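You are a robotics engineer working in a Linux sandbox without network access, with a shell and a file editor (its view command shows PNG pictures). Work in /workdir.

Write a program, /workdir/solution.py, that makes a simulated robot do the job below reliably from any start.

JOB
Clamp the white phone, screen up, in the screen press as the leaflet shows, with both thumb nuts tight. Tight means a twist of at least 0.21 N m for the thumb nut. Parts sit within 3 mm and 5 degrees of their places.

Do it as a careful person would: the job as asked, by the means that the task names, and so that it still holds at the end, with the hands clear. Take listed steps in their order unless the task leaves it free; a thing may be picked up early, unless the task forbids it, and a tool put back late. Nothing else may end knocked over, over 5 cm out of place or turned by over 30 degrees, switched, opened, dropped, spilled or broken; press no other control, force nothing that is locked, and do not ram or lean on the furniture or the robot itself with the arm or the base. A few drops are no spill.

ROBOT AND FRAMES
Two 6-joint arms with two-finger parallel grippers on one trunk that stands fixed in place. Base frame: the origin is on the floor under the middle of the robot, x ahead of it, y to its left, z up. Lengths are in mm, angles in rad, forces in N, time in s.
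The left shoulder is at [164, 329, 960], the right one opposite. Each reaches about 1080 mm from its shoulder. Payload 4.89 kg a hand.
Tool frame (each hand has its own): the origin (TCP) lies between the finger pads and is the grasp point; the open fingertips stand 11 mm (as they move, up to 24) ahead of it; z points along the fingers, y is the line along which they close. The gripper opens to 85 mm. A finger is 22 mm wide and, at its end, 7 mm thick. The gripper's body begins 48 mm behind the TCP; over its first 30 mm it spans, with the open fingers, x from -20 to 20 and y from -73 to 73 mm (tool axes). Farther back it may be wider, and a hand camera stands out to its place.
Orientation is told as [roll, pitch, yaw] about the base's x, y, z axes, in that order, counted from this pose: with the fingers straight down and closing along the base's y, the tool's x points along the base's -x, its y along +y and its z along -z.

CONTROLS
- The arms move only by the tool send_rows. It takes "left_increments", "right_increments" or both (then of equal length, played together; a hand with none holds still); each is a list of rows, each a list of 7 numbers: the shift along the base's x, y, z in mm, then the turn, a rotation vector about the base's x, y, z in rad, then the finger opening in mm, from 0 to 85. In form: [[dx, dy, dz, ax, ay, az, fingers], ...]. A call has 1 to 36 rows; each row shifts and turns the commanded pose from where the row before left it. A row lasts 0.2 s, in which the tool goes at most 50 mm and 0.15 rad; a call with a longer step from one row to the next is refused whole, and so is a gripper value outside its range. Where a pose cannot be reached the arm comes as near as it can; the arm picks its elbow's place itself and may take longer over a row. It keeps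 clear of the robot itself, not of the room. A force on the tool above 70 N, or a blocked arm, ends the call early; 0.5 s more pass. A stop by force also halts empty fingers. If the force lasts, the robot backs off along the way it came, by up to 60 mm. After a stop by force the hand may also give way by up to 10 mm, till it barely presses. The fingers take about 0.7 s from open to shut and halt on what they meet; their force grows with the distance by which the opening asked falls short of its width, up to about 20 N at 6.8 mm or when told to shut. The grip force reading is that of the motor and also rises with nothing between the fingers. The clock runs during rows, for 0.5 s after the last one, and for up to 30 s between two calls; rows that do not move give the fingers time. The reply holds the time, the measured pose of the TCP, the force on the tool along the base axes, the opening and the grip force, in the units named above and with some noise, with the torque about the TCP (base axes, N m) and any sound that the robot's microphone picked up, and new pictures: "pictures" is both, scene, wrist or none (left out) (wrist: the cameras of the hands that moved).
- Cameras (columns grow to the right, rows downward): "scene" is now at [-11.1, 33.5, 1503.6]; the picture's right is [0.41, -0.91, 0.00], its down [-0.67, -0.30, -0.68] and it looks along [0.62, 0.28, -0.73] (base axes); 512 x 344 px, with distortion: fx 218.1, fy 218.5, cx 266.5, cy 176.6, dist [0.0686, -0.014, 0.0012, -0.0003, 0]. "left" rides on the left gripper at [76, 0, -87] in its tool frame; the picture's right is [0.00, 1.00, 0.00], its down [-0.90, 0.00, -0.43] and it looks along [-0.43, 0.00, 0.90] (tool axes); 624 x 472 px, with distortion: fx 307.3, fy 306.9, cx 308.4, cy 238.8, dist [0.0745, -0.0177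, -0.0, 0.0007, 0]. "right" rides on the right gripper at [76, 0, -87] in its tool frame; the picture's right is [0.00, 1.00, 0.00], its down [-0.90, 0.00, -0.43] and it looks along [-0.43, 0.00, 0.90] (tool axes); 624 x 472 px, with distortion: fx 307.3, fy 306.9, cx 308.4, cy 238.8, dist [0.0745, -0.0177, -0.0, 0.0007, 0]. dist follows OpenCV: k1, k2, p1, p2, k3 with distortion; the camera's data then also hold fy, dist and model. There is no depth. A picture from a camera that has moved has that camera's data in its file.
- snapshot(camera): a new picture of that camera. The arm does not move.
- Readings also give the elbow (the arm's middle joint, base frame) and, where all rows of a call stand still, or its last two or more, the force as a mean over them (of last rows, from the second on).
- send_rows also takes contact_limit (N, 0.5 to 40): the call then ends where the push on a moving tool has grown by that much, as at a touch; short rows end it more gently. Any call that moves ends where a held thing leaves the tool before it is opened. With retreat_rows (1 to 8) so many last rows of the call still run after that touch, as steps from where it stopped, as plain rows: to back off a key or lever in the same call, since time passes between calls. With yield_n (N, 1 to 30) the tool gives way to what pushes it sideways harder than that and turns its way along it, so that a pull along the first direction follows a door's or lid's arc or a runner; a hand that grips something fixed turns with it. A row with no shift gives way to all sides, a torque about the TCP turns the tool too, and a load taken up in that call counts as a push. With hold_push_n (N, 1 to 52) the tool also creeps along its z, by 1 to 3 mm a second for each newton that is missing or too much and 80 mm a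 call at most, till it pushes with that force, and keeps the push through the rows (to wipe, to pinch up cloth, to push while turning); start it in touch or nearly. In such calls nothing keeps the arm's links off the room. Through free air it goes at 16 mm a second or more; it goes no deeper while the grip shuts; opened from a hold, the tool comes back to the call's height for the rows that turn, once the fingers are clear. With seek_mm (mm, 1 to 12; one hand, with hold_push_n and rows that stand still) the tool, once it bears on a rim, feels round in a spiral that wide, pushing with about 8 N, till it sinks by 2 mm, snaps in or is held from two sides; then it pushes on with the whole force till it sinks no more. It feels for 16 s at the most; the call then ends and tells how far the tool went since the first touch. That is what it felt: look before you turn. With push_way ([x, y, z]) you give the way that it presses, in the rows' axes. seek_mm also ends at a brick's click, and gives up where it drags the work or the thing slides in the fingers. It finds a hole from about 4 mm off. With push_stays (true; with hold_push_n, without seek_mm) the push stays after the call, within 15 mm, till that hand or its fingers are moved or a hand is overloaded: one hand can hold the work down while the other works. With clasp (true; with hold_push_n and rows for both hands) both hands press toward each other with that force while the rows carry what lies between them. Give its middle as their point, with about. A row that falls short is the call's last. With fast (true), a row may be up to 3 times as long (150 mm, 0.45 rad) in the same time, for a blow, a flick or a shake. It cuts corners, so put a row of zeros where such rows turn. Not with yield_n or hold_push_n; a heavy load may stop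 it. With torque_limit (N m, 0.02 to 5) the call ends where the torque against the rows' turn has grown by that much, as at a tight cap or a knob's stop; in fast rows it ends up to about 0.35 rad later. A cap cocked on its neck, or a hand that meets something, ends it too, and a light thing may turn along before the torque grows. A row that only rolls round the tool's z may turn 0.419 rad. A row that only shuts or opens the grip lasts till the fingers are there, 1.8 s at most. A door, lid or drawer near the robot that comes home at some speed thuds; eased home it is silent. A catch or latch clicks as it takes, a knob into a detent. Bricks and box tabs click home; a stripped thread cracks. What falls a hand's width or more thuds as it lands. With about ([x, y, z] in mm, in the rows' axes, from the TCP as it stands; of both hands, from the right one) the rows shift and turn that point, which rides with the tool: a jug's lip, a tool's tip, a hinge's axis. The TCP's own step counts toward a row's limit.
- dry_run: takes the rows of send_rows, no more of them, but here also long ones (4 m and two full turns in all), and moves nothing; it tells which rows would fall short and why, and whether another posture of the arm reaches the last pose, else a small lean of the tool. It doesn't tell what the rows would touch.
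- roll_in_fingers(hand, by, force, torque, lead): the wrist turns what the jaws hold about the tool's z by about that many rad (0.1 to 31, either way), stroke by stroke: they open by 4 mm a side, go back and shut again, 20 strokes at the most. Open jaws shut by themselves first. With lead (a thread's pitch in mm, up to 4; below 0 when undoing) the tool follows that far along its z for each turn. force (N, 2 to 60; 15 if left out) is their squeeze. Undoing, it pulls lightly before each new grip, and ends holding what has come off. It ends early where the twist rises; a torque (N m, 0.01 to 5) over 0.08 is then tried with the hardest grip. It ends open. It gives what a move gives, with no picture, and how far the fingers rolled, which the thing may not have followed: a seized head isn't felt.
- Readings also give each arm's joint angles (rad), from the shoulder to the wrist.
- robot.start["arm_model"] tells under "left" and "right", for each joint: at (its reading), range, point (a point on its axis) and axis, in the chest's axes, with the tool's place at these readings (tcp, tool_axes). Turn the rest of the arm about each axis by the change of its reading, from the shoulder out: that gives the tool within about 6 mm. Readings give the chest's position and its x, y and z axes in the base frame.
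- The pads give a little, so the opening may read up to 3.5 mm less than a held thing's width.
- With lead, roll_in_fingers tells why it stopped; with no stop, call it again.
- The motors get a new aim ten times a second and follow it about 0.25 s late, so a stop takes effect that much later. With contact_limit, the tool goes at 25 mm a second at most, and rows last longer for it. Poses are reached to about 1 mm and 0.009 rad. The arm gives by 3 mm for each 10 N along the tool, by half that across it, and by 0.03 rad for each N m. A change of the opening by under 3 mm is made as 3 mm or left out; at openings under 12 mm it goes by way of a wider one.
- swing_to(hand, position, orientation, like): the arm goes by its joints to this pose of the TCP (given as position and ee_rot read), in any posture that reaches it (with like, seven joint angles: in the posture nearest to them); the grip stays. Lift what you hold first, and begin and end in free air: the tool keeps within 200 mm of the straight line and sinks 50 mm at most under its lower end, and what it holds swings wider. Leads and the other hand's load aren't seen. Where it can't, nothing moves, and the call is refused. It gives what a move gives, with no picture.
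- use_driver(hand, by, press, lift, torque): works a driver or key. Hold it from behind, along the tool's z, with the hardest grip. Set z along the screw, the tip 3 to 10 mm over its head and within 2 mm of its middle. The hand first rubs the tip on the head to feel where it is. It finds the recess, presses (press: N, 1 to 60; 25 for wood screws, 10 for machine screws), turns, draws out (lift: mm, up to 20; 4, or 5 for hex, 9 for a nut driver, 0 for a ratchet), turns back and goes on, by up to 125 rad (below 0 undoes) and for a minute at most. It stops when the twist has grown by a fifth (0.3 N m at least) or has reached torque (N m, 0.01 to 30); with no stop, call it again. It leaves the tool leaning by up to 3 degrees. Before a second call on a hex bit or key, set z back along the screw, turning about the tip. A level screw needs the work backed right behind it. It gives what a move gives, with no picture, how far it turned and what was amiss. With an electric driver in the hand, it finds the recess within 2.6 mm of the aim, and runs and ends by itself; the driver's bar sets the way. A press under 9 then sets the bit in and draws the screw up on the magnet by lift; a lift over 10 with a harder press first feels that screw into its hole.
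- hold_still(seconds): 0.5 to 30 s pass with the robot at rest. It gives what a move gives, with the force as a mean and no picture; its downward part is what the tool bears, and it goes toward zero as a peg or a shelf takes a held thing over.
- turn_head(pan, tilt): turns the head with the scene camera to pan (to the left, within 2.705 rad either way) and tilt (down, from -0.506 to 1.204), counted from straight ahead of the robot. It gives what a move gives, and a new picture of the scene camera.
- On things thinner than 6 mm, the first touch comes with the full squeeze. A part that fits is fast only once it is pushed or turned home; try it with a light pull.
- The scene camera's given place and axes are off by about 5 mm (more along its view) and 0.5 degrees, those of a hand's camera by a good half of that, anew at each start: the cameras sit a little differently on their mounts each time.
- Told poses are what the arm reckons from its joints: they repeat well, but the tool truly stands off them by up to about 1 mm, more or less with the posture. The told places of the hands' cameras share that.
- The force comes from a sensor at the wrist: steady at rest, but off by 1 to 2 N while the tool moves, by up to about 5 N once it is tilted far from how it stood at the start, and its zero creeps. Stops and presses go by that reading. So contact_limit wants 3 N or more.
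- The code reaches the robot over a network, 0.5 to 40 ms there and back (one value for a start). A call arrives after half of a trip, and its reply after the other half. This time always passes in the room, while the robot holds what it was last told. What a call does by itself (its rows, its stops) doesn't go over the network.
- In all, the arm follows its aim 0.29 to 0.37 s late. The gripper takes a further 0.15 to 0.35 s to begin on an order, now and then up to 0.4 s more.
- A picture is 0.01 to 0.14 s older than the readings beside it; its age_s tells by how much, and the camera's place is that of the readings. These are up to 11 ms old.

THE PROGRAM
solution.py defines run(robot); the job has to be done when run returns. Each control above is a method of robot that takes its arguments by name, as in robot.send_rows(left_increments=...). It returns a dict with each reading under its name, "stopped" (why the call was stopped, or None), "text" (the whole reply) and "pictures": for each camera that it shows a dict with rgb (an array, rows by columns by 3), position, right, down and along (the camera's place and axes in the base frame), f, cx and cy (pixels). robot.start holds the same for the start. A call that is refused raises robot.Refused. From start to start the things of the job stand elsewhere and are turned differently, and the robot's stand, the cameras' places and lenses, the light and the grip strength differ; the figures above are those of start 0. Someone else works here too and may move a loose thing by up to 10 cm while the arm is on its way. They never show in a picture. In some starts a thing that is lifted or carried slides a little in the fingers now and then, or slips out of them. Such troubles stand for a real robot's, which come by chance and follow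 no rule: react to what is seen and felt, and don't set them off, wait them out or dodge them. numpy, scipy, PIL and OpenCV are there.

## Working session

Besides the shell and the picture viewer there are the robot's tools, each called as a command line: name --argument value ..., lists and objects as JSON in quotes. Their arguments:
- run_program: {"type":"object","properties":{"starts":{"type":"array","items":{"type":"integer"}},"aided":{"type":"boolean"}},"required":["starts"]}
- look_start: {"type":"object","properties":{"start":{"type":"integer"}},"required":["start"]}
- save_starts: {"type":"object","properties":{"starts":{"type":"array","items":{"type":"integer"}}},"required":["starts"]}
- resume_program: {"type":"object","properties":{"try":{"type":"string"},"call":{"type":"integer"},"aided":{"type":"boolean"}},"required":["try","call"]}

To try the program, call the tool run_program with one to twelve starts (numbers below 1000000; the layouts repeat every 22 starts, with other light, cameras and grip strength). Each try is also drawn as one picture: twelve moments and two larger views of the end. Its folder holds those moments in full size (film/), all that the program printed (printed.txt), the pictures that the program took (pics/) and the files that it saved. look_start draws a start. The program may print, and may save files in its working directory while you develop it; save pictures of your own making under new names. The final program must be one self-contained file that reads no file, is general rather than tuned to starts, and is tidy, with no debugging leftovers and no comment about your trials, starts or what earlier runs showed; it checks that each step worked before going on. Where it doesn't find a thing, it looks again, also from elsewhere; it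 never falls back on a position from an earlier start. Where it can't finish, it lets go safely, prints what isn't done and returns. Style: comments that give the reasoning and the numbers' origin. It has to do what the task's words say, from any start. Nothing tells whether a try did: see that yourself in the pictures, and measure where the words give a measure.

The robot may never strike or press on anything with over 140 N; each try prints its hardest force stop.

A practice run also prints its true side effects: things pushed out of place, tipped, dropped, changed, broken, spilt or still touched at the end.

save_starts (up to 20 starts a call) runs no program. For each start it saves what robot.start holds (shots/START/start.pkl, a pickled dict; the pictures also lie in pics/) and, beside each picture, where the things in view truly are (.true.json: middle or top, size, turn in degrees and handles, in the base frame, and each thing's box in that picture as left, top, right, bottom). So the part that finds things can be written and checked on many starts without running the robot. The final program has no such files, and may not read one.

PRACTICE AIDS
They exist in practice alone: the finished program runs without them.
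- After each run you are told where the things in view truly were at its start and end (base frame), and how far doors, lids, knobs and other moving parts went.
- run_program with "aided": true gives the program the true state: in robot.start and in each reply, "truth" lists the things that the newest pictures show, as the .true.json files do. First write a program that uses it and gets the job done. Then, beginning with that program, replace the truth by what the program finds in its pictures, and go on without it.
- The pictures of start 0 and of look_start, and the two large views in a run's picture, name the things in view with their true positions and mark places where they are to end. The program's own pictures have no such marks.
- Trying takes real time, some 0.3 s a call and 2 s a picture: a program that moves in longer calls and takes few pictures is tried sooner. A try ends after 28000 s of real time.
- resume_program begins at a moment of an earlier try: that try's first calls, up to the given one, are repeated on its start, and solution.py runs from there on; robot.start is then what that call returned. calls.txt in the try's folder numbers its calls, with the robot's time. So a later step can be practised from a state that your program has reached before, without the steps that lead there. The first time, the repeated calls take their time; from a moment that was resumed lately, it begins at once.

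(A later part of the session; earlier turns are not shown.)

```bash
cd /workdir; wc -l src/*; cat build.sh; cat src/1_shapes.py src/2_vision.py
```

```text
  204 src/1_shapes.py
  359 src/2_vision.py
  132 src/3_arm.py
  226 src/4_bench.py
  874 src/5_job.py
   65 src/9_debug.py
 1860 total
cd /workdir
if [ "$1" = final ]; then cat src/[1-5]_*.py > solution.py; else cat src/[1-5]_*.py src/9_debug.py $2 > solution.py; fi
python3 -m py_compile solution.py
"""Clamp the phone in the screen press.

The leaflet's order is: green pad, phone (screen up), red pad, pressure plate (boss up),
bridge bar over both studs, two thumb nuts. One arm does it all. Every thing is found by
its colour and then measured by fitting its known outline to the hand camera's pictures.
Lengths are in mm, angles in rad, and a pose is a 4 x 4 matrix.
"""
import functools
import itertools
from collections import namedtuple

import cv2
import numpy as np
from numpy.linalg import inv, norm
from scipy.ndimage import gaussian_filter1d, maximum_filter1d
from scipy.optimize import differential_evolution
from scipy.spatial import ConvexHull
from scipy.spatial.transform import Rotation

# ---------------------------------------------------------------------------- geometry

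UP = np.array([0.0, 0.0, 1.0])
DEGREE = np.pi / 180
FINGERS_DOWN = np.diag([-1.0, 1.0, -1.0, 1.0])  # the tool at roll = pitch = yaw = 0


def pose(at=(0, 0, 0), turn=(0, 0, 0)):
    T = np.eye(4)
    T[:3, :3] = cv2.Rodrigues(np.array(turn, float))[0]
    T[:3, 3] = at
    return T


def apply(T, points):
    return np.asarray(points, float) @ T[:3, :3].T + T[:3, 3]


def moved(T, shift=(0, 0, 0), turn=(0, 0, 0)):
    """T shifted, and turned about its own origin, both along the base's axes."""
    return pose(T[:3, 3] + shift, turn) @ pose(-T[:3, 3]) @ T


def turn_between(A, B):
    return Rotation.from_matrix(B[:3, :3] @ A[:3, :3].T).as_rotvec()


def tilt(T):
    return np.arccos(np.clip(T[2, 2], -1, 1))


def heading(T):
    return np.arctan2(T[1, 0], T[0, 0])


def ramp(x, low, high):
    """0 at low, 1 at high, straight between them."""
    return np.clip((x - low) / (high - low), 0, 1)


# ------------------------------------------------------------------------------ shapes

class Solid:
    """A convex body. Its stuff says what it looks like; a traced one is used to measure."""

    def __init__(self, stuff, corners, traced=True):
        self.stuff, self.traced = stuff, traced
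        self.corners = np.array(corners, float)
        self.planes = np.unique(ConvexHull(self.corners).equations.round(6), axis=0)

    def entry(self, eyes, rays):
        """How far each ray runs before it enters the body; infinite where it misses."""
        outside = eyes @ self.planes[:, :3].T + self.planes[:, 3]
        rate = rays @ self.planes[:, :3].T + 1e-12
        run = -outside / rate
        near = np.where(rate < 0, run, 0).max(-1)
        far = np.where(rate > 0, run, np.inf).min(-1)
        return np.where(near < far, near, np.inf)


def box(xs, ys, zs):
    return list(itertools.product(xs, ys, zs))


def prism(plan, low, high):
    return [(x, y, z) for x, y in plan for z in (low, high)]


def face(plan, z):
    return prism(plan, z - 0.04, z)


def circle(radius, x=0.0, count=32):
    angles = np.arange(count) * 2 * np.pi / count
    return [(x + radius * np.cos(a), radius * np.sin(a)) for a in angles]


def rounded(half_length, half_width, radius):
    return [(i * (half_length - radius + radius * np.cos(a)),
             j * (half_width - radius + radius * np.sin(a)))
            for i in (-1, 1) for j in (-1, 1) for a in np.linspace(0, np.pi / 2, 5)]


class Shape:
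    """A rigid thing, with its origin in the middle of its underside and x along it.

    The first solid is the face that it is searched by. grip is the range of heights over
    which its sides can be held.
    """

    def __init__(self, solids, grip=(0, 0)):
        self.solids, self.grip = solids, grip
        self.stuff = solids[0].stuff
        self.face = solids[0].corners.max(0)
        self.corners = np.concatenate([s.corners for s in solids])
        self.length, self.width, _ = np.ptp(self.corners, axis=0)
        self.height = self.corners[:, 2].max()
        self.round = self.length < 1.1 * self.width
        self.middle = np.mean(grip) * UP

    def underside(self, margin=0):
        """Points all over the underside, and over a margin around it."""
        half = np.array([self.length, self.width]) / 2 + margin
        points = np.array(box(*(np.linspace(-h, h, int(h / 3) + 2) for h in half), (0,)))
        return points[norm(points, axis=1) < 1.1 * half[0]] if self.round else points


# The sizes of the kit were triangulated from close pictures of the hand camera.
BASE_TOP, GUIDE_TOP, STUD_TOP = 12.0, 41.0, 74.0  # over the bench
STUD_X = 90.0  # each stud, from the middle of the press
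THREAD_LEAD = 1.25  # M8
ON_THREAD = STUD_TOP - 3.5  # a nut slips this far over its stud before the thread begins


def press_shape():
    """Blue base, two black U-guides with chamfered lips (0.7 mm of play a side), studs."""
    solids = [Solid("blue", box((-111.7, 111.7), (-47.7, 47.7), (1.6, 11.2))
                    + box((-111.1, 111.1), (-47.1, 47.1), (1.0, 11.8)))]
    wall, lip = (BASE_TOP, GUIDE_TOP - 3), (GUIDE_TOP,)
    for i in (-1, 1):
        solids.append(Solid("black", box((66.7 * i, 71.6 * i), (-35.35, 35.35), wall)
                            + box((69.0 * i, 71.6 * i), (-35.35, 35.35), lip)))
        for j in (-1, 1):
            solids.append(Solid("black", box((46.1 * i, 66.7 * i), (30.45 * j, 35.35 * j), wall)
                                + box((46.1 * i, 66.7 * i), (32.8 * j, 35.35 * j), lip)))
        solids.append(Solid("steel", prism(circle(4.5, STUD_X * i, 12), BASE_TOP, STUD_TOP),
                            traced=False))
    return Shape(solids)


def pad_shape(colour, width=59.4):
    return Shape([Solid(colour, prism(rounded(65.9, width / 2, 6), 0.4, 8))], grip=(0, 8))


def faced_shape(stuff, plan, grip, *more):
    """A metal part: its sides mirror what is around it, so only the top face is traced."""
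    low, top = grip
    return Shape([Solid(stuff, face(plan, top)),
                  Solid("side", prism(plan, low, top - 0.05), traced=False), *more], grip)


def hand_shape(opening):
    """What the hand camera sees of the gripper: palm, fingers and their links."""
    end, half = fingertip(opening), opening / 2
    bodies = [box((-20, 20), (-40, 40), (-78, -52))]
    for j in (-1, 1):
        bodies.append(box((-11.5, 11.5), (j * (half - 0.3), j * (half + 8)), (end + 0.5,))
                      + box((-11.5, 11.5), (j * (half - 0.3), j * (half + 15)),
                            (end - 20, end - 40)))
        bodies.append(box((-15, 15), (j * (half + 4), j * (half + 31)), (end - 38, end - 60))
                      + box((-20, 20), (j * 6, j * 73), (-60, -78)))
    return Shape([Solid("hand", corners, traced=False) for corners in bodies])


def fingertip(opening):
    """How far the fingertips stand ahead of the TCP; from touching a table at each opening."""
    return float(np.interp(opening, (0, 24, 45, 60, 72, 85), (24.3, 24, 21.9, 19.2, 16.1, 11.1)))


PRESS = press_shape()
GUIDES_AND_STUDS = Shape(PRESS.solids[1:])
PHONE = Shape([Solid("neutral", face(rounded(66, 29.35, 6.8), 9.4)),  # the white rim
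               Solid("screen", face(rounded(64.1, 27.8, 4.9), 9.5)),
               Solid("side", prism(rounded(66, 29.7, 7), 0, 9.3), traced=False)], grip=(0, 9))
PLATE = faced_shape("grey", rounded(65.8, 29.6, 5.7), (0, 7.8),
                    Solid("steel", prism(circle(16, count=16), 7.8, 16), traced=False))
BAR = faced_shape("orange", rounded(105.85, 11.9, 0.1), (0, 9.9),
                  *[Solid("hole", face(circle(4.75, STUD_X * i), 9.95)) for i in (-1, 1)])
COLLAR = Solid("side", prism(circle(8, count=16), 0.1, 5), traced=False)
NUT = faced_shape("yellow", circle(14.57), (5, 14.95),  # a knurled disc on a narrow collar
                  Solid("hole", face(circle(4.29), 15)), COLLAR)
NUT_FROM_BELOW = Shape([Solid("yellow", face(circle(14.57), 5)), NUT.solids[1],
                        Solid("hole", face(circle(4.29), 0.05)), COLLAR])
# An A3 sheet that leans back by 30 degrees; the origin is the middle of its lower edge.
LEAFLET = Shape([Solid("paper", box((-213, 213), (-3, 195), (0,))
                       + box((-213, 213), (-3,), (8,))
                       + box((-213, 213), (146, 156), (268,)), traced=False)])

# Leaflet steps 2 to 6: each part lies on the one before. The nuts of step 7 lie on the bar.
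STACK = {"green pad": pad_shape("green"), "phone": PHONE, "red pad": pad_shape("red"),
         "pressure plate": PLATE, "bridge bar": BAR}
NUTS = ("first thumb nut", "second thumb nut")
PARTS = {**STACK, **{name: NUT for name in NUTS}}
SEAT_HEIGHT = dict(zip(PARTS, (BASE_TOP, 20.0, 29.3, 37.3, 53.3, 63.3, 63.3)))


# ------------------------------------------------------------------------------ vision

# Hue ranges in degrees, wide enough for the cameras' colour casts.
HUES = {"red": (-15, 17), "orange": (19, 37), "yellow": (37, 66), "green": (82, 140),
        "table": (165, 204), "blue": (210, 268),
        "brass": (35, 140), "copper": (17, 90)}  # nut and bar with the sides that mirror the bench
# For a part's face: what the whole part looks like from any side, and what else looks so.
NEUTRALS = ("black", "grey", "neutral")
ANY_SIDE = {"green": ("green", ("yellow",)), "red": ("red", ()),
            "neutral": ("neutral", NEUTRALS), "grey": ("neutral", NEUTRALS),
            "orange": ("copper", ("yellow",)), "yellow": ("brass", ("yellow", "green"))}


class View:
    """One picture with its camera. told is the camera's pose as the robot gives it."""

    def __init__(self, picture):
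        self.rgb = picture["rgb"].astype(np.float32)
        self.lens = np.array([[picture["f"], 0, picture["cx"]],
                              [0, picture.get("fy", picture["f"]), picture["cy"]], [0, 0, 1]])
        self.dist = np.array(picture.get("dist", np.zeros(5)), float)
        axes = np.array([picture["right"], picture["down"], picture["along"]]).T
        self.told = pose(picture["position"], Rotation.from_matrix(axes).as_rotvec())
        self.T = self.told
        self.hand = []  # (shape, pose) of the gripper, where it is in the picture
        self.maps = {}

    def pixels(self, points):
        """Pixels of points in the camera's frame; the clips keep far ones from folding back."""
        x, y = np.clip(points[:, :2] / np.maximum(points[:, 2:], 1e-3), -3, 3).T
        k1, k2, p1, p2, k3 = self.dist
        r2 = np.minimum(x * x + y * y, 3.5)
        swell = 1 + r2 * (k1 + r2 * (k2 + r2 * k3))
        u = x * swell + 2 * p1 * x * y + p2 * (r2 + 2 * x * x)
        v = y * swell + 2 * p2 * x * y + p1 * (r2 + 2 * y * y)
        return np.stack([u, v], 1) * self.lens.diagonal()[:2] + self.lens[:2, 2]

    def project(self, T, points):
        return self.pixels(apply(inv(self.T) @ T, points))

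    def rays(self, uv):
        flat = cv2.undistortPoints(np.asarray(uv, float).reshape(-1, 1, 2), self.lens, self.dist)
        return np.c_[flat.reshape(-1, 2), np.ones(len(flat))] @ self.T[:3, :3].T

    def on_plane(self, uv, frame, z):
        """Where pixels lie on the plane at height z of a frame, in that frame."""
        eye, rays = apply(inv(frame), self.T[:3, 3]), self.rays(uv) @ frame[:3, :3]
        return (eye + rays * (z - eye[2]) / np.minimum(rays[:, 2:], -0.05))[:, :2]

    def grid(self, frame, xs, ys, z):
        """Pixels of a level grid in a frame, with rows along ys and columns along xs."""
        x, y = np.meshgrid(xs, ys)
        uv = self.project(frame, np.c_[x.ravel(), y.ravel(), np.full(x.size, z)])
        return uv.reshape(*x.shape, 2)

    def inside(self, uv, margin=0):
        size = np.array(self.rgb.shape[1::-1])
        return ((uv >= margin) & (uv <= size - 1 - margin)).all(-1)

    def likeness(self, stuff):
        """How much each pixel looks like that stuff, from 0 to 1."""
        if stuff not in self.maps:
            smooth = cv2.GaussianBlur(self.rgb, (0, 0), 0.7)
            hue, saturation, value = cv2.split(cv2.cvtColor(smooth, cv2.COLOR_RGB2HSV))
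            chroma = saturation * value
            if stuff in HUES:
                low, high = HUES[stuff]
                beyond = np.abs((hue - (low + high) / 2 + 180) % 360 - 180) - (high - low) / 2
                like = ramp(beyond, 3, -3) * ramp(saturation, 0.18, 0.32) * ramp(chroma, 10, 24)
            elif stuff == "black":
                like = ramp(value, 110, 70) * ramp(chroma, 36, 20)
            elif stuff == "grey":
                like = ramp(value, 55, 85) * ramp(saturation, 0.32, 0.2)
            else:  # neutral: the phone's screen is black, or white where it mirrors a lamp
                like = np.maximum(self.likeness("black"), ramp(saturation, 0.32, 0.2))
            self.maps[stuff] = like.astype(np.float32)
        return self.maps[stuff]

    def uncovered(self, things, grow=3):
        """1 at the pixels that show neither the gripper nor one of these things, else 0."""
        mask = np.ones(self.rgb.shape[:2], np.uint8)
        for shape, T in things + self.hand:
            for solid in shape.solids:
                rim = outline(self, solid, T, step=12)
                if rim:
                    cv2.fillPoly(mask, [np.round(rim[1]).astype(np.int32)], 0)
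        return cv2.erode(mask, np.ones((2 * grow + 1,) * 2, np.uint8)).astype(np.float32)


def sample(image, uv, border=cv2.BORDER_CONSTANT):
    uv = uv.astype(np.float32)
    return cv2.remap(image, uv[..., 0], uv[..., 1], cv2.INTER_LINEAR, borderMode=border)


def outline(view, solid, T, step=4):
    """A solid's silhouette, every few pixels: own points, pixels, outward normals, depths."""
    to_camera = inv(view.T) @ T
    seen = apply(to_camera, solid.corners)
    ahead = seen[:, 2] > 5
    if ahead.sum() < 3:
        return None
    corners, seen = solid.corners[ahead], seen[ahead]
    flat = seen[:, :2] / seen[:, 2:] * view.lens[0, 0]
    a = cv2.convexHull(flat.astype(np.float32), returnPoints=False).ravel()
    b = np.roll(a, -1)
    length = norm(flat[b] - flat[a], axis=1) + 1e-9
    ends = np.cumsum(length)
    count = int(np.clip(ends[-1] / step, 32, 500))
    along = (np.arange(count) + 0.5) * ends[-1] / count
    side = np.searchsorted(ends, along)
    a, b, share = a[side], b[side], 1 - (ends[side] - along) / length[side]
    share = share * seen[a, 2] / (share * seen[a, 2] + (1 - share) * seen[b, 2])  # perspective
    run = corners[b] - corners[a]
    points = corners[a] + run * share[:, None]
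    here = apply(to_camera, points)
    uv = view.pixels(here)
    du, dv = (view.pixels(apply(to_camera, points + 1e-3 * run)) - uv).T
    return points, uv, np.stack([dv, -du], 1) / (np.hypot(du, dv)[:, None] + 1e-12), here[:, 2]


def first_hit(view, uv, things):
    """Depth and stuff of the nearest known solid at each pixel."""
    rays, depth, stuff = view.rays(uv), np.full(len(uv), np.inf), np.full(len(uv), "", "U8")
    for shape, T in things:
        eye, own_rays = apply(inv(T), view.T[:3, 3]), rays @ T[:3, :3]
        passing = norm(np.cross(own_rays, eye), axis=1) / norm(own_rays, axis=1)
        near = np.flatnonzero(passing < norm(shape.corners, axis=1).max())
        for solid in shape.solids:
            run = solid.entry(eye, own_rays[near])
            nearer = run < depth[near]
            depth[near[nearer]], stuff[near[nearer]] = run[nearer], solid.stuff
    return depth, stuff


class Edges:
    """The picture's edges within reach pixels of where a shape's outline should be.

    A long reach goes by likeness alone, which is hard to mislead; a short one goes by the
    colours on both sides of the outline, which is good to a tenth of a pixel.
    """

    def __init__(self, view, shape, T, things, reach):
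        self.view, self.count, self.share = view, 0, 0.0
        rims = [(outline(view, s, T, 2 if s.stuff == "hole" else 4), s.stuff)
                for s in shape.solids if s.traced and (reach < 4 or s.stuff != "screen")]
        rims = [(*rim, np.full(len(rim[0]), stuff, "U8")) for rim, stuff in rims if rim]
        if not rims:
            return
        points, uv, normal, depth, stuff = (np.concatenate(column) for column in zip(*rims))
        # Keep what is in sight, with the same stuff within and a different one beyond.
        keep, everything = view.inside(uv, 5), things + view.hand + [(shape, T)]
        behind, hit = first_hit(view, uv - 2 * normal, everything)
        keep &= ((hit == stuff) | (hit == "screen") & (stuff == "neutral")) & (behind > depth - 15)
        glare = sample(view.rgb, (uv - 3 * normal)[None])[0, :, 0] > 100
        keep &= ~(glare & (stuff == "screen"))
        for gap in (1, 4):
            behind, hit = first_hit(view, uv + gap * normal, everything)
            keep &= (hit != stuff) & (behind > depth - 10) & (hit != "steel") & (hit != "hand")
        self.count, self.share = keep.sum(), keep[stuff != "screen"].mean()
        if not self.count:
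            return
        self.points, uv, self.normal, stuff = points[keep], uv[keep], normal[keep], stuff[keep]
        steps = np.arange(-reach - 4, reach + 4.1, 0.5)
        lines = uv[:, None] + steps[:, None] * self.normal[:, None]
        slope = (self.by_likeness(lines, stuff, shape.stuff) if reach > 4 and shape is not PHONE
                 else self.by_colour(lines, stuff, steps))
        favour = (np.abs(steps) <= reach) * np.exp(-0.5 * (steps / reach) ** 2)
        peaks = slope * (slope == maximum_filter1d(slope, 3)) * favour
        best = np.argmax(peaks, axis=1).clip(1, len(steps) - 2)
        before, peak, after = (slope[np.arange(self.count), best + k] for k in (-1, 0, 1))
        self.weight = ramp(peak, 0.3, 1) * (peaks.max(1) > 0)
        offset = steps[best] + 0.25 * (after - before) / np.maximum(2 * peak - before - after, 1e-9)
        self.found = uv + np.where(self.weight > 0, offset, 0)[:, None] * self.normal

    def by_likeness(self, lines, stuff, around_holes):
        profile = np.zeros(lines.shape[:2])
        for kind in set(stuff):
            like = -self.view.likeness(around_holes) if kind == "hole" else self.view.likeness(kind)
            profile[stuff == kind] = sample(like, lines[stuff == kind], cv2.BORDER_REPLICATE)
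        return -gaussian_filter1d(profile, 4, order=1, mode="nearest") / 0.06  # 1: a clear step

    def by_colour(self, lines, stuff, steps):
        colours = sample(self.view.rgb, lines, cv2.BORDER_REPLICATE)
        inner = colours[:, np.abs(steps + 2.75) < 1].mean(1)
        change = colours[:, np.abs(steps - 2.75) < 1].mean(1) - inner
        # Shade on a coloured thing scales its colour, so that kind of change counts little.
        own = inner / (norm(inner, axis=1, keepdims=True) + 1e-6)
        shade = own * (change * own).sum(1, keepdims=True)
        change -= 0.9 * np.isin(stuff, ("red", "green", "blue"))[:, None] * shade
        change /= norm(change, axis=1, keepdims=True) + 1e-6
        # The phone's rim is too thin to take its colour; it has more red than all around it.
        change[stuff == "screen"], change[stuff == "neutral"] = (1, 0, 0), (-1, 0, 0)
        profile = (colours * change[:, None]).sum(2)
        return gaussian_filter1d(profile, 1.8, order=1, mode="nearest") / 3  # 1: 20 grey levels

    def misfit(self, T):
        return ((self.view.project(T, self.points) - self.found) * self.normal).sum(1)


def solve(misfit, weight, start, spread, reach):
    """Robust least squares; each unknown is expected within its spread of zero.

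    Points along one edge err together, so each counts as if good to 1.5 pixels only.
    """
    x, scale = start / spread, max(0.4, reach / 4)
    for _ in range(5):
        error = misfit(x * spread)
        rates = np.array([misfit((x + 1e-3 * unit) * spread) - error
                          for unit in np.eye(len(x))]) / 1e-3
        pull = rates * weight / (1 + (error / scale) ** 2) / 1.5 ** 2
        x = x - np.linalg.solve(pull @ rates.T + np.eye(len(x)), pull @ error + x)
    return x * spread


# How far a pose may be from its guess: along and about the thing's own x, y and z.
LYING = np.array([20, 20, 0.4, 0.003, 0.003, 0.3])
ANYHOW = np.array([20, 20, 10, 0.2, 0.2, 0.3])
FIXED = np.array([0.4, 0.4, 0.3, 0.0015, 0.0015, 0.0015])
HELD = np.array([10, 1, 3, 0.015, 0.15, 0.02])
NOT_SLID = np.array([2, 1, 0.4, 0.015, 0.01, 0.02])
ON_STUD = np.array([0.3, 0.3, 5, 0.005, 0.005, 0.005])
FAR, NEAR, FINE = (14, 10, 6, 3, 2), (6, 3, 2), (3, 2)  # the reach of each round, in pixels


class Fit:
    """A shape's pose, fitted to its edges in some views.

    share is how much of the outline was in sight, match how much of that was met.
    """

    def __init__(self, views, shape, guess, things, spread, reaches=NEAR):
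        self.T, self.share, self.match = guess, 0.0, 0.0
        spread = spread * (1, 1, 1, 1, 1, 1e-6 if shape.round else 1)
        x = np.zeros(6)
        for reach in reaches:
            edges = [e for e in (Edges(v, shape, self.T, things, reach) for v in views) if e.count]
            if not edges:
                return

            def misfit(x):
                T = guess @ pose(x[:3], x[3:])
                return np.concatenate([e.misfit(T) for e in edges])

            weight = np.concatenate([e.weight for e in edges])
            x = solve(misfit, weight, x, spread, reach)
            self.T = guess @ pose(x[:3], x[3:])
        self.share = max(e.share for e in edges)
        self.match = np.mean((weight > 0.2) * ramp(np.abs(misfit(x)), 1.4, 0.6))

    @property
    def good(self):
        return self.share > 0.3 and self.match > 0.6


def matches(evidence, seen, xs, ys, template, reach, angles):
    """Slide and turn a template over a map: the peaks as (score, x, y, angle), best first.

    A perfect match scores 1, and still does with a quarter of it hidden.
    """
    cell = xs[1] - xs[0]
    span = cell * np.arange(-np.ceil(reach / cell), np.ceil(reach / cell) + 1)
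    x, y = np.meshgrid(span, span)
    best, turned = np.zeros_like(evidence), np.zeros_like(evidence)
    for angle in angles:
        cos, sin = np.cos(angle), np.sin(angle)
        within, around = template(x * cos + y * sin, y * cos - x * sin)
        kernel = (within / within.sum() - around / around.sum()).astype(np.float32) / 2
        total, share = (cv2.filter2D(image, -1, k, borderType=cv2.BORDER_CONSTANT)
                        for image, k in ((evidence, kernel), (seen, np.abs(kernel))))
        score = total / np.maximum(share, 0.75)
        turned[score > best], best = angle, np.maximum(best, score)
    rows, columns = np.nonzero((best == cv2.dilate(best, np.ones((13, 13)))) & (best > 0.3))
    return sorted(zip(best[rows, columns], xs[columns], ys[rows], turned[rows, columns]))[::-1]


def spot(view, shape, frame, things, heights=(0,), least=0.6):
    """Rough poses at which a shape may lie level at these heights of a frame, best first."""
    free, like = view.uncovered(things), view.likeness(shape.stuff)
    pixels = 3 * np.argwhere((cv2.erode(like, np.ones((3, 3))) * free)[::3, ::3] > 0.5)[:, ::-1]
    half_length, half_width, top = shape.face
    eye = apply(inv(frame), view.T[:3, 3])

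    def template(x, y):
        beyond = (np.hypot(x, y) - half_length if shape.round
                  else np.maximum(np.abs(x) - half_length, np.abs(y) - half_width))
        return (beyond < 0) & (beyond > -10), (beyond > 2) & (beyond < 10)

    found = []
    for height in heights if len(pixels) else ():
        plan = view.on_plane(pixels, frame, height + top)
        plan = plan[norm(plan - eye[:2], axis=1) < 1.8 * (eye[2] - height)]  # not too flat a view
        if len(plan):
            xs, ys = (np.arange(low - 30, high + 30, 2.5)
                      for low, high in zip(plan.min(0), plan.max(0)))
            uv = view.grid(frame, xs, ys, height + top)
            peaks = matches(sample((2 * like - 1) * free, uv), sample(free, uv), xs, ys, template,
                            np.hypot(half_length, half_width) + 12,
                            [0] if shape.round else np.arange(0, np.pi, 4 / half_length))
            found += [(score, frame @ pose((x, y, height), angle * UP))
                      for score, x, y, angle in peaks if score > least]
    return [T for _, T in sorted(found, key=lambda entry: -entry[0])]


def darkness(view, T, things):
    """The darkest fifth of the phone's or plate's face at T against the bench; NaN if hidden.

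    Both are of one size. The plate gives 0.65 or more, the screen 0.3 or less unless it glares.
    """
    uv = view.grid(T, np.linspace(-58, 58, 20), np.linspace(-23, 23, 9), 9)
    free, bench = sample(view.uncovered(things), uv) > 0.99, view.likeness("table") > 0.5
    if free.mean() < 0.4 or not bench.any():
        return np.nan
    value = view.rgb.max(2)
    return np.percentile(sample(value, uv)[free], 20) / np.median(value[bench])


class Silhouettes:
    """Finds a tumbled part, whose face may be hidden, by its silhouette in several views.

    Each view comes with a map that is above 0 where it may show the part, below where not.
    """

    def __init__(self, views, maps, shape):
        self.views, self.maps, self.shape = views, maps, shape
        self.hull = shape.corners[ConvexHull(shape.corners).vertices]

    def sums(self, T):
        """The maps' sum over the part's silhouettes, and their area."""
        total, area = 0.0, 1.0
        for view, values in zip(self.views, self.maps):
            uv = view.project(T, self.hull)
            low = np.clip(uv.min(0), 0, None).astype(int)
            high = np.clip(uv.max(0) + 2, 0, None).astype(int)
            patch = values[low[1]:high[1], low[0]:high[0]]
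            if patch.size:
                mask = np.zeros(patch.shape, np.uint8)
                rim = cv2.convexHull(np.round(16 * (uv - low)).astype(np.int32))
                count = cv2.countNonZero(cv2.fillConvexPoly(mask, rim, 1, shift=4))
                total, area = total + count * cv2.mean(patch, mask)[0], area + count
        return total, area

    def filled(self, T):
        return np.divide(*self.sums(T))

    def best(self, frame, near, rolls):
        """The best pose near a point of a frame, rolled about its x within those bounds."""
        shape, reach = self.shape, 15 + self.shape.length / 4
        slope = 0 if shape.round else np.arcsin(STUD_TOP / shape.length)

        def placed(x):
            turn = Rotation.from_euler("xyz", x[3:]).as_rotvec()
            return frame @ pose(x[:3], turn) @ pose(-shape.middle)

        bounds = [*np.add.outer(near, (-reach, reach)), (2, STUD_TOP + 15),
                  rolls, (-slope, slope), (-np.pi, np.pi)]
        found = differential_evolution(lambda x: -self.sums(placed(x))[0], bounds, tol=0.002,
                                       popsize=20, maxiter=120, polish=False)
        return placed(found.x)
```

```bash
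cd /workdir; cat src/3_arm.py; cat src/9_debug.py
```

```text
# --------------------------------------------------------------------------------- arm

class Setback(Exception):
    """A step did not work, but it can be tried again after a new look."""


class Failure(Exception):
    """The job cannot be finished."""


class Arm:
    """One arm: its readings, its geometry, and moves along given poses."""

    AIM_STEP, TURN_STEP = 1.0, 0.5 * DEGREE  # the motors take their aim in steps of this size

    def __init__(self, robot, hand):
        self.robot, self.hand = robot, hand
        model = robot.start["arm_model"][hand]
        joint, across = np.array(model["point"]), np.array(model["axis"][1])
        self.base = joint[0] + robot.start["chest position"]
        self.links = sum(norm(np.cross(joint[b] - joint[a], across)) for a, b in ((1, 3), (3, 4)))
        self.forearm_aside, self.wrist_aside = (joint[4:6] - joint[0]) @ across
        self.knuckle = abs((joint[6] - joint[5]) @ model["axis"][5])
        self.tool = (model["tcp"] - joint[5]) @ model["tool_axes"][2]
        self.note(robot.start)
        self.aim, self.fingers = self.T, min(self.opening, 85.0)

    def note(self, reply):
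        turn = Rotation.from_euler("xyz", reply[self.hand + "_ee_rot"]).as_rotvec()
        self.T = pose(reply[self.hand + "_position"], turn) @ FINGERS_DOWN
        self.opening = reply[self.hand + "_opening"]
        self.force = np.array(reply[self.hand + "_force"])
        self.torque = np.array(reply[self.hand + "_ft_torque"])

    def stance(self, T):
        """A pose as the arm makes it.

        Gives [swing of the shoulder, the wrist's distance, the TCP's height, the three wrist
        angles], where the forearm ends, and how much more the elbow could stretch.
        """
        wrist = T[:3, 3] - self.tool * T[:3, 2] - self.base
        swing = np.arctan2(wrist[1], wrist[0]) - np.arcsin(
            np.clip(self.wrist_aside / norm(wrist[:2]), -1, 1))
        out, across, _ = pose(turn=swing * UP)[:3, :3].T
        pitch = np.arctan2(T[:3, 2] @ out, -T[2, 2])
        lean = np.arcsin(np.clip(T[:3, 2] @ across, -1, 1))
        knuckle = out * np.cos(pitch) + UP * np.sin(pitch)
        twist = np.arctan2(-knuckle @ T[:3, 1], -knuckle @ T[:3, 0])
        wrist = wrist - self.knuckle * knuckle
        forearm_end = self.base + wrist + (self.forearm_aside - self.wrist_aside) * across
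        slack = self.links - np.hypot(wrist @ out, wrist[2])
        return np.array([swing, wrist @ out, T[2, 3], pitch, lean, twist]), forearm_end, slack

    def from_stance(self, stance):
        """The pose of a stance, drawn in where the elbow would have to be quite straight."""
        swing, distance, height, pitch, lean, twist = stance
        hand = (pose(turn=(0, -pitch, 0)) @ pose((self.knuckle, 0, 0), (lean, 0, 0))
                @ pose((0, 0, -self.tool), twist * UP) @ FINGERS_DOWN)
        rise = height - hand[2, 3] - self.base[2]
        distance = min(distance, np.sqrt(max((self.links - 3) ** 2 - rise ** 2, 0)))
        return pose(self.base, swing * UP) @ pose((distance, self.wrist_aside, rise)) @ hand

    def cramped(self, T):
        """From 0 to 1 as the hand points back toward the robot or in under its own forearm."""
        pitch, lean = self.stance(T)[0][3:5]
        return ramp(min(pitch, lean * np.sign(self.wrist_aside)), -0.3, -1)

    def follow(self, poses, speed=25.0, spin=0.13, rest=1, **limit):
        """Go straight from pose to pose at speed mm a row. False if a given limit ended it."""
        rows, at = [], self.aim
        for T in poses:
            shift, turn = T[:3, 3] - at[:3, 3], turn_between(at, T)
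            count = max(1, int(np.ceil(max(norm(shift) / speed, norm(turn) / spin))))
            rows += [(np.r_[shift, turn] / count).tolist() + [self.fingers]] * count
            at = T
        rows += [[0.0] * 6 + [self.fingers]] * rest
        for first in range(0, len(rows), 36):
            reply = self.robot.send_rows(**{self.hand + "_increments": rows[first:first + 36]},
                                         **limit)
            self.note(reply)
            if reply["stopped"]:
                self.aim = self.T
                if limit and "asked" in reply["stopped"]:
                    return False
                raise Setback(reply["stopped"])
        self.aim = at
        if norm(at[:3, 3] - self.T[:3, 3]) > 8 or norm(turn_between(at, self.T)) > 0.06:
            self.aim = self.T
            raise Setback("the arm fell short")
        return True

    def shift(self, by, **options):
        return self.follow([moved(self.aim, by)], **options)

    def settle(self, goal):
        """Step the aim till the measured pose is the nearest one that the motors can take."""
        for _ in range(3):
            shift, turn = goal[:3, 3] - self.T[:3, 3], turn_between(self.T, goal)
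            shift[np.abs(shift) < 0.55 * self.AIM_STEP] = 0
            turn[np.abs(turn) < 0.65 * self.TURN_STEP] = 0
            if not shift.any() and not turn.any():
                return
            self.follow([moved(self.aim, shift, turn)])

    def set_fingers(self, opening):
        if opening != self.fingers:
            self.fingers = float(opening)
            self.follow([])

    def roll(self, **how):
        """Turn a nut along its thread; gives the angle rolled, and why it stopped if it did."""
        reply = self.robot.roll_in_fingers(hand=self.hand, lead=THREAD_LEAD, **how)
        self.note(reply)
        self.aim, self.fingers = self.T, float(np.clip(self.opening, 0, 85))
        return reply["fingers rolled"], reply["stopped"] or ""


def hand_points(*openings):
    """Points over the gripper and its camera (tool frame), and the gap that each must keep."""
    fingers, body = [], []
    for opening, j in itertools.product(openings, (-1, 1)):
        end, half = fingertip(opening), opening / 2
        for back, thick in ((0, 7), (5, 8.5), (10, 10), (20, 13), (30, 14)):
            fingers += box(np.linspace(-11, 11, 5), j * (half + np.linspace(0, thick, 3)),
                           (end - back,))
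        body += box((-15, 0, 15), j * (half + np.linspace(0, 31, 4)), (end - 38,))
    body += box((-20, -7, 7, 20), np.linspace(-73, 73, 12), (-48, -78))
    body += [(x, y, z) for x, y in circle(45, count=16) for z in (-80, *range(-110, -300, -45))]
    body += box(np.linspace(52, 102, 5), np.linspace(-22, 22, 4), (-76, -112))  # the camera
    return np.array(fingers + body), np.r_[np.full(len(fingers), 0.3), np.full(len(body), 8.0)]



# ---- DEV ONLY
import pickle, time, functools, traceback
np.set_printoptions(precision=2, suppress=True, linewidth=200)
_log = []; _calls = []; _clock = [0]; _t0 = time.time()
def LOG(*a):
    _log.append(f'{_clock[0]:6.1f} #{len(_calls):<3d} ' + ' '.join(str(x) for x in a))
def _s(T): return f'{T[:3,3]} {np.degrees(Rotation.from_matrix(T[:3,:3]).as_euler("xyz")).round(1)}'
class _Proxy:
    def __init__(s, r): s._r = r; s.start = r.start; s.Refused = r.Refused
    def __getattr__(s, n):
        f = getattr(s._r, n)
        def g(**k):
            o = f(**k); _calls.append((n, k, {a: b for a, b in o.items() if a != 'pictures'})); _clock[0] = o.get('clock', _clock[0])
            h = 'left' if 'left_increments' in k or k.get('hand') == 'left' else 'right'
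            extra = [l for l in o['text'].split('\n') if not l.startswith(('left', 'right', 'chest', 'head', 'clock', 'taken', 'stops so'))]
            if extra or 'contact_limit' in k or n == 'hold_still':
                LOG('   ', n, {a: b for a, b in k.items() if 'incr' not in a and a != 'hand'}, [e[:24] + '.. as asked' if 'as was asked' in e else e[:130] for e in extra], o.get(h + '_position'), o.get(h + '_ee_rot') if n != 'send_rows' else '', 'F', o.get(h + '_force'), 'T', o.get(h + '_ft_torque'), o.get(h + '_opening'))
            return o
        return g
def _wrap(cls, name, after):
    f = getattr(cls, name)
    @functools.wraps(f)
    def g(self, *a, **k):
        try: r = f(self, *a, **k)
        except (Setback, Failure) as e:
            if not hasattr(e, 'seen'): e.seen = 1; LOG('!!', name, str(e)[:120])
            raise
        m = after(self, r, *a, **k)
        if m: LOG(name, m)
        return r
    setattr(cls, name, g)
def _b(j): b = j.bench; return f'press {_s(b.frame)} leaflet {None if b.leaflet is None else _s(b.local(b.leaflet))} edges {b.left} {b.right} {b.front}'
_wrap(Job, 'find_press', lambda j, r: j.arm.hand + ' ' + _b(j))
_wrap(Job, 'measure_press', lambda j, r: _b(j) + ' cam ' + _s(j.camera_error))
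_wrap(Job, 'survey', lambda j, r, *a: f'{a} edges {j.bench.left} {j.bench.right} {j.bench.front} ' + '; '.join(f'{n[:9]} {T[:3,3].round()}' for n, T in j.bench.loose.items()))
_wrap(Job, 'locate', lambda j, r, n, *a: f'{n} {_s(j.bench.loose[n])} local {_s(j.bench.local(j.bench.loose[n]))}')
_wrap(Job, 'pick', lambda j, r, n, *a: f'{n} exact={a[0].exact} askew={a[0].askew} cost {a[0].cost:.1f} w {a[0].width:.1f} stance {np.degrees(j.arm.stance(j.arm.T)[0][3:]).round()} grasp {_s(inv(j.as_picked) @ FINGERS_DOWN)} open {j.arm.opening} slack {j.arm.stance(j.arm.T)[2]:.0f} side {j.sideroom(j.arm.T, hand_points(60)[0]):.0f}')
_fit = Fit.__init__; _last = [None]
def _fi(s, *a, **k): _fit(s, *a, **k); _last[0] = s
Fit.__init__ = _fi
_wrap(Job, 'measure_held', lambda j, r, *a: f'slid {_s(inv(j.as_picked) @ j.in_hand)} at {_s(j.bench.local(r[1]))} m {_last[0].match:.2f}')
for _n in ('set_in', 'nudge', 'put_aside', 'recover', 'mount', 'run_down', 'tighten', 'inspect', 'withdraw'):
    _wrap(Job, _n, lambda j, r, *a: f'{a} done {"" if r is None else r}')
for _n in ('travel', 'look_at', 'line_up'):
    _wrap(Job, _n, lambda j, r, *a, **k: None)
_wrap(Bench, 'triangulate', lambda b, r, v, n, g: f'{n} guess {b.local(g)[:3,3]} -> {None if r is None else _s(b.local(r))}')
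_wrap(Job, 'push_poses', lambda j, r, n, a, t, l, g: r and f'touch {_s(j.bench.local(a))} top={t} {l} mm {_s(j.bench.local(r[0]) @ FINGERS_DOWN)}')
_wrap(Job, 'most_level', lambda j, r, *a: _s(r))
_states = {}; _drift = []
_wrap(Arm, 'follow', lambda a, r, *x, **k: _drift.append((len(_calls), (a.aim - a.T)[:3, 3], turn_between(a.T, a.aim))))
def _keep(j, r):
    b = j.bench; _states[len(_calls)] = dict(tool=j.arm.T, opening=j.arm.opening, frame=b.frame, cam=j.camera_error, loose=dict(b.loose), seated=dict(b.seated), leaflet=b.leaflet, held=j.held, in_hand=j.in_hand, as_picked=j.as_picked, edges=(b.left, b.right, b.front))
_wrap(Job, 'picture', _keep)
_run = run
def run(robot):
    _log.clear(); _calls.clear()
    try: _run(_Proxy(robot))
    except Exception:
        LOG(traceback.format_exc()); raise
    finally:
        LOG('real', round(time.time() - _t0), 'cpu', round(time.process_time()))
        open('log.txt', 'w').write('\n'.join(_log) + '\n')
        pickle.dump(_states, open('states.pkl', 'wb')); pickle.dump((_calls, _drift), open('calls.pkl', 'wb'))
```

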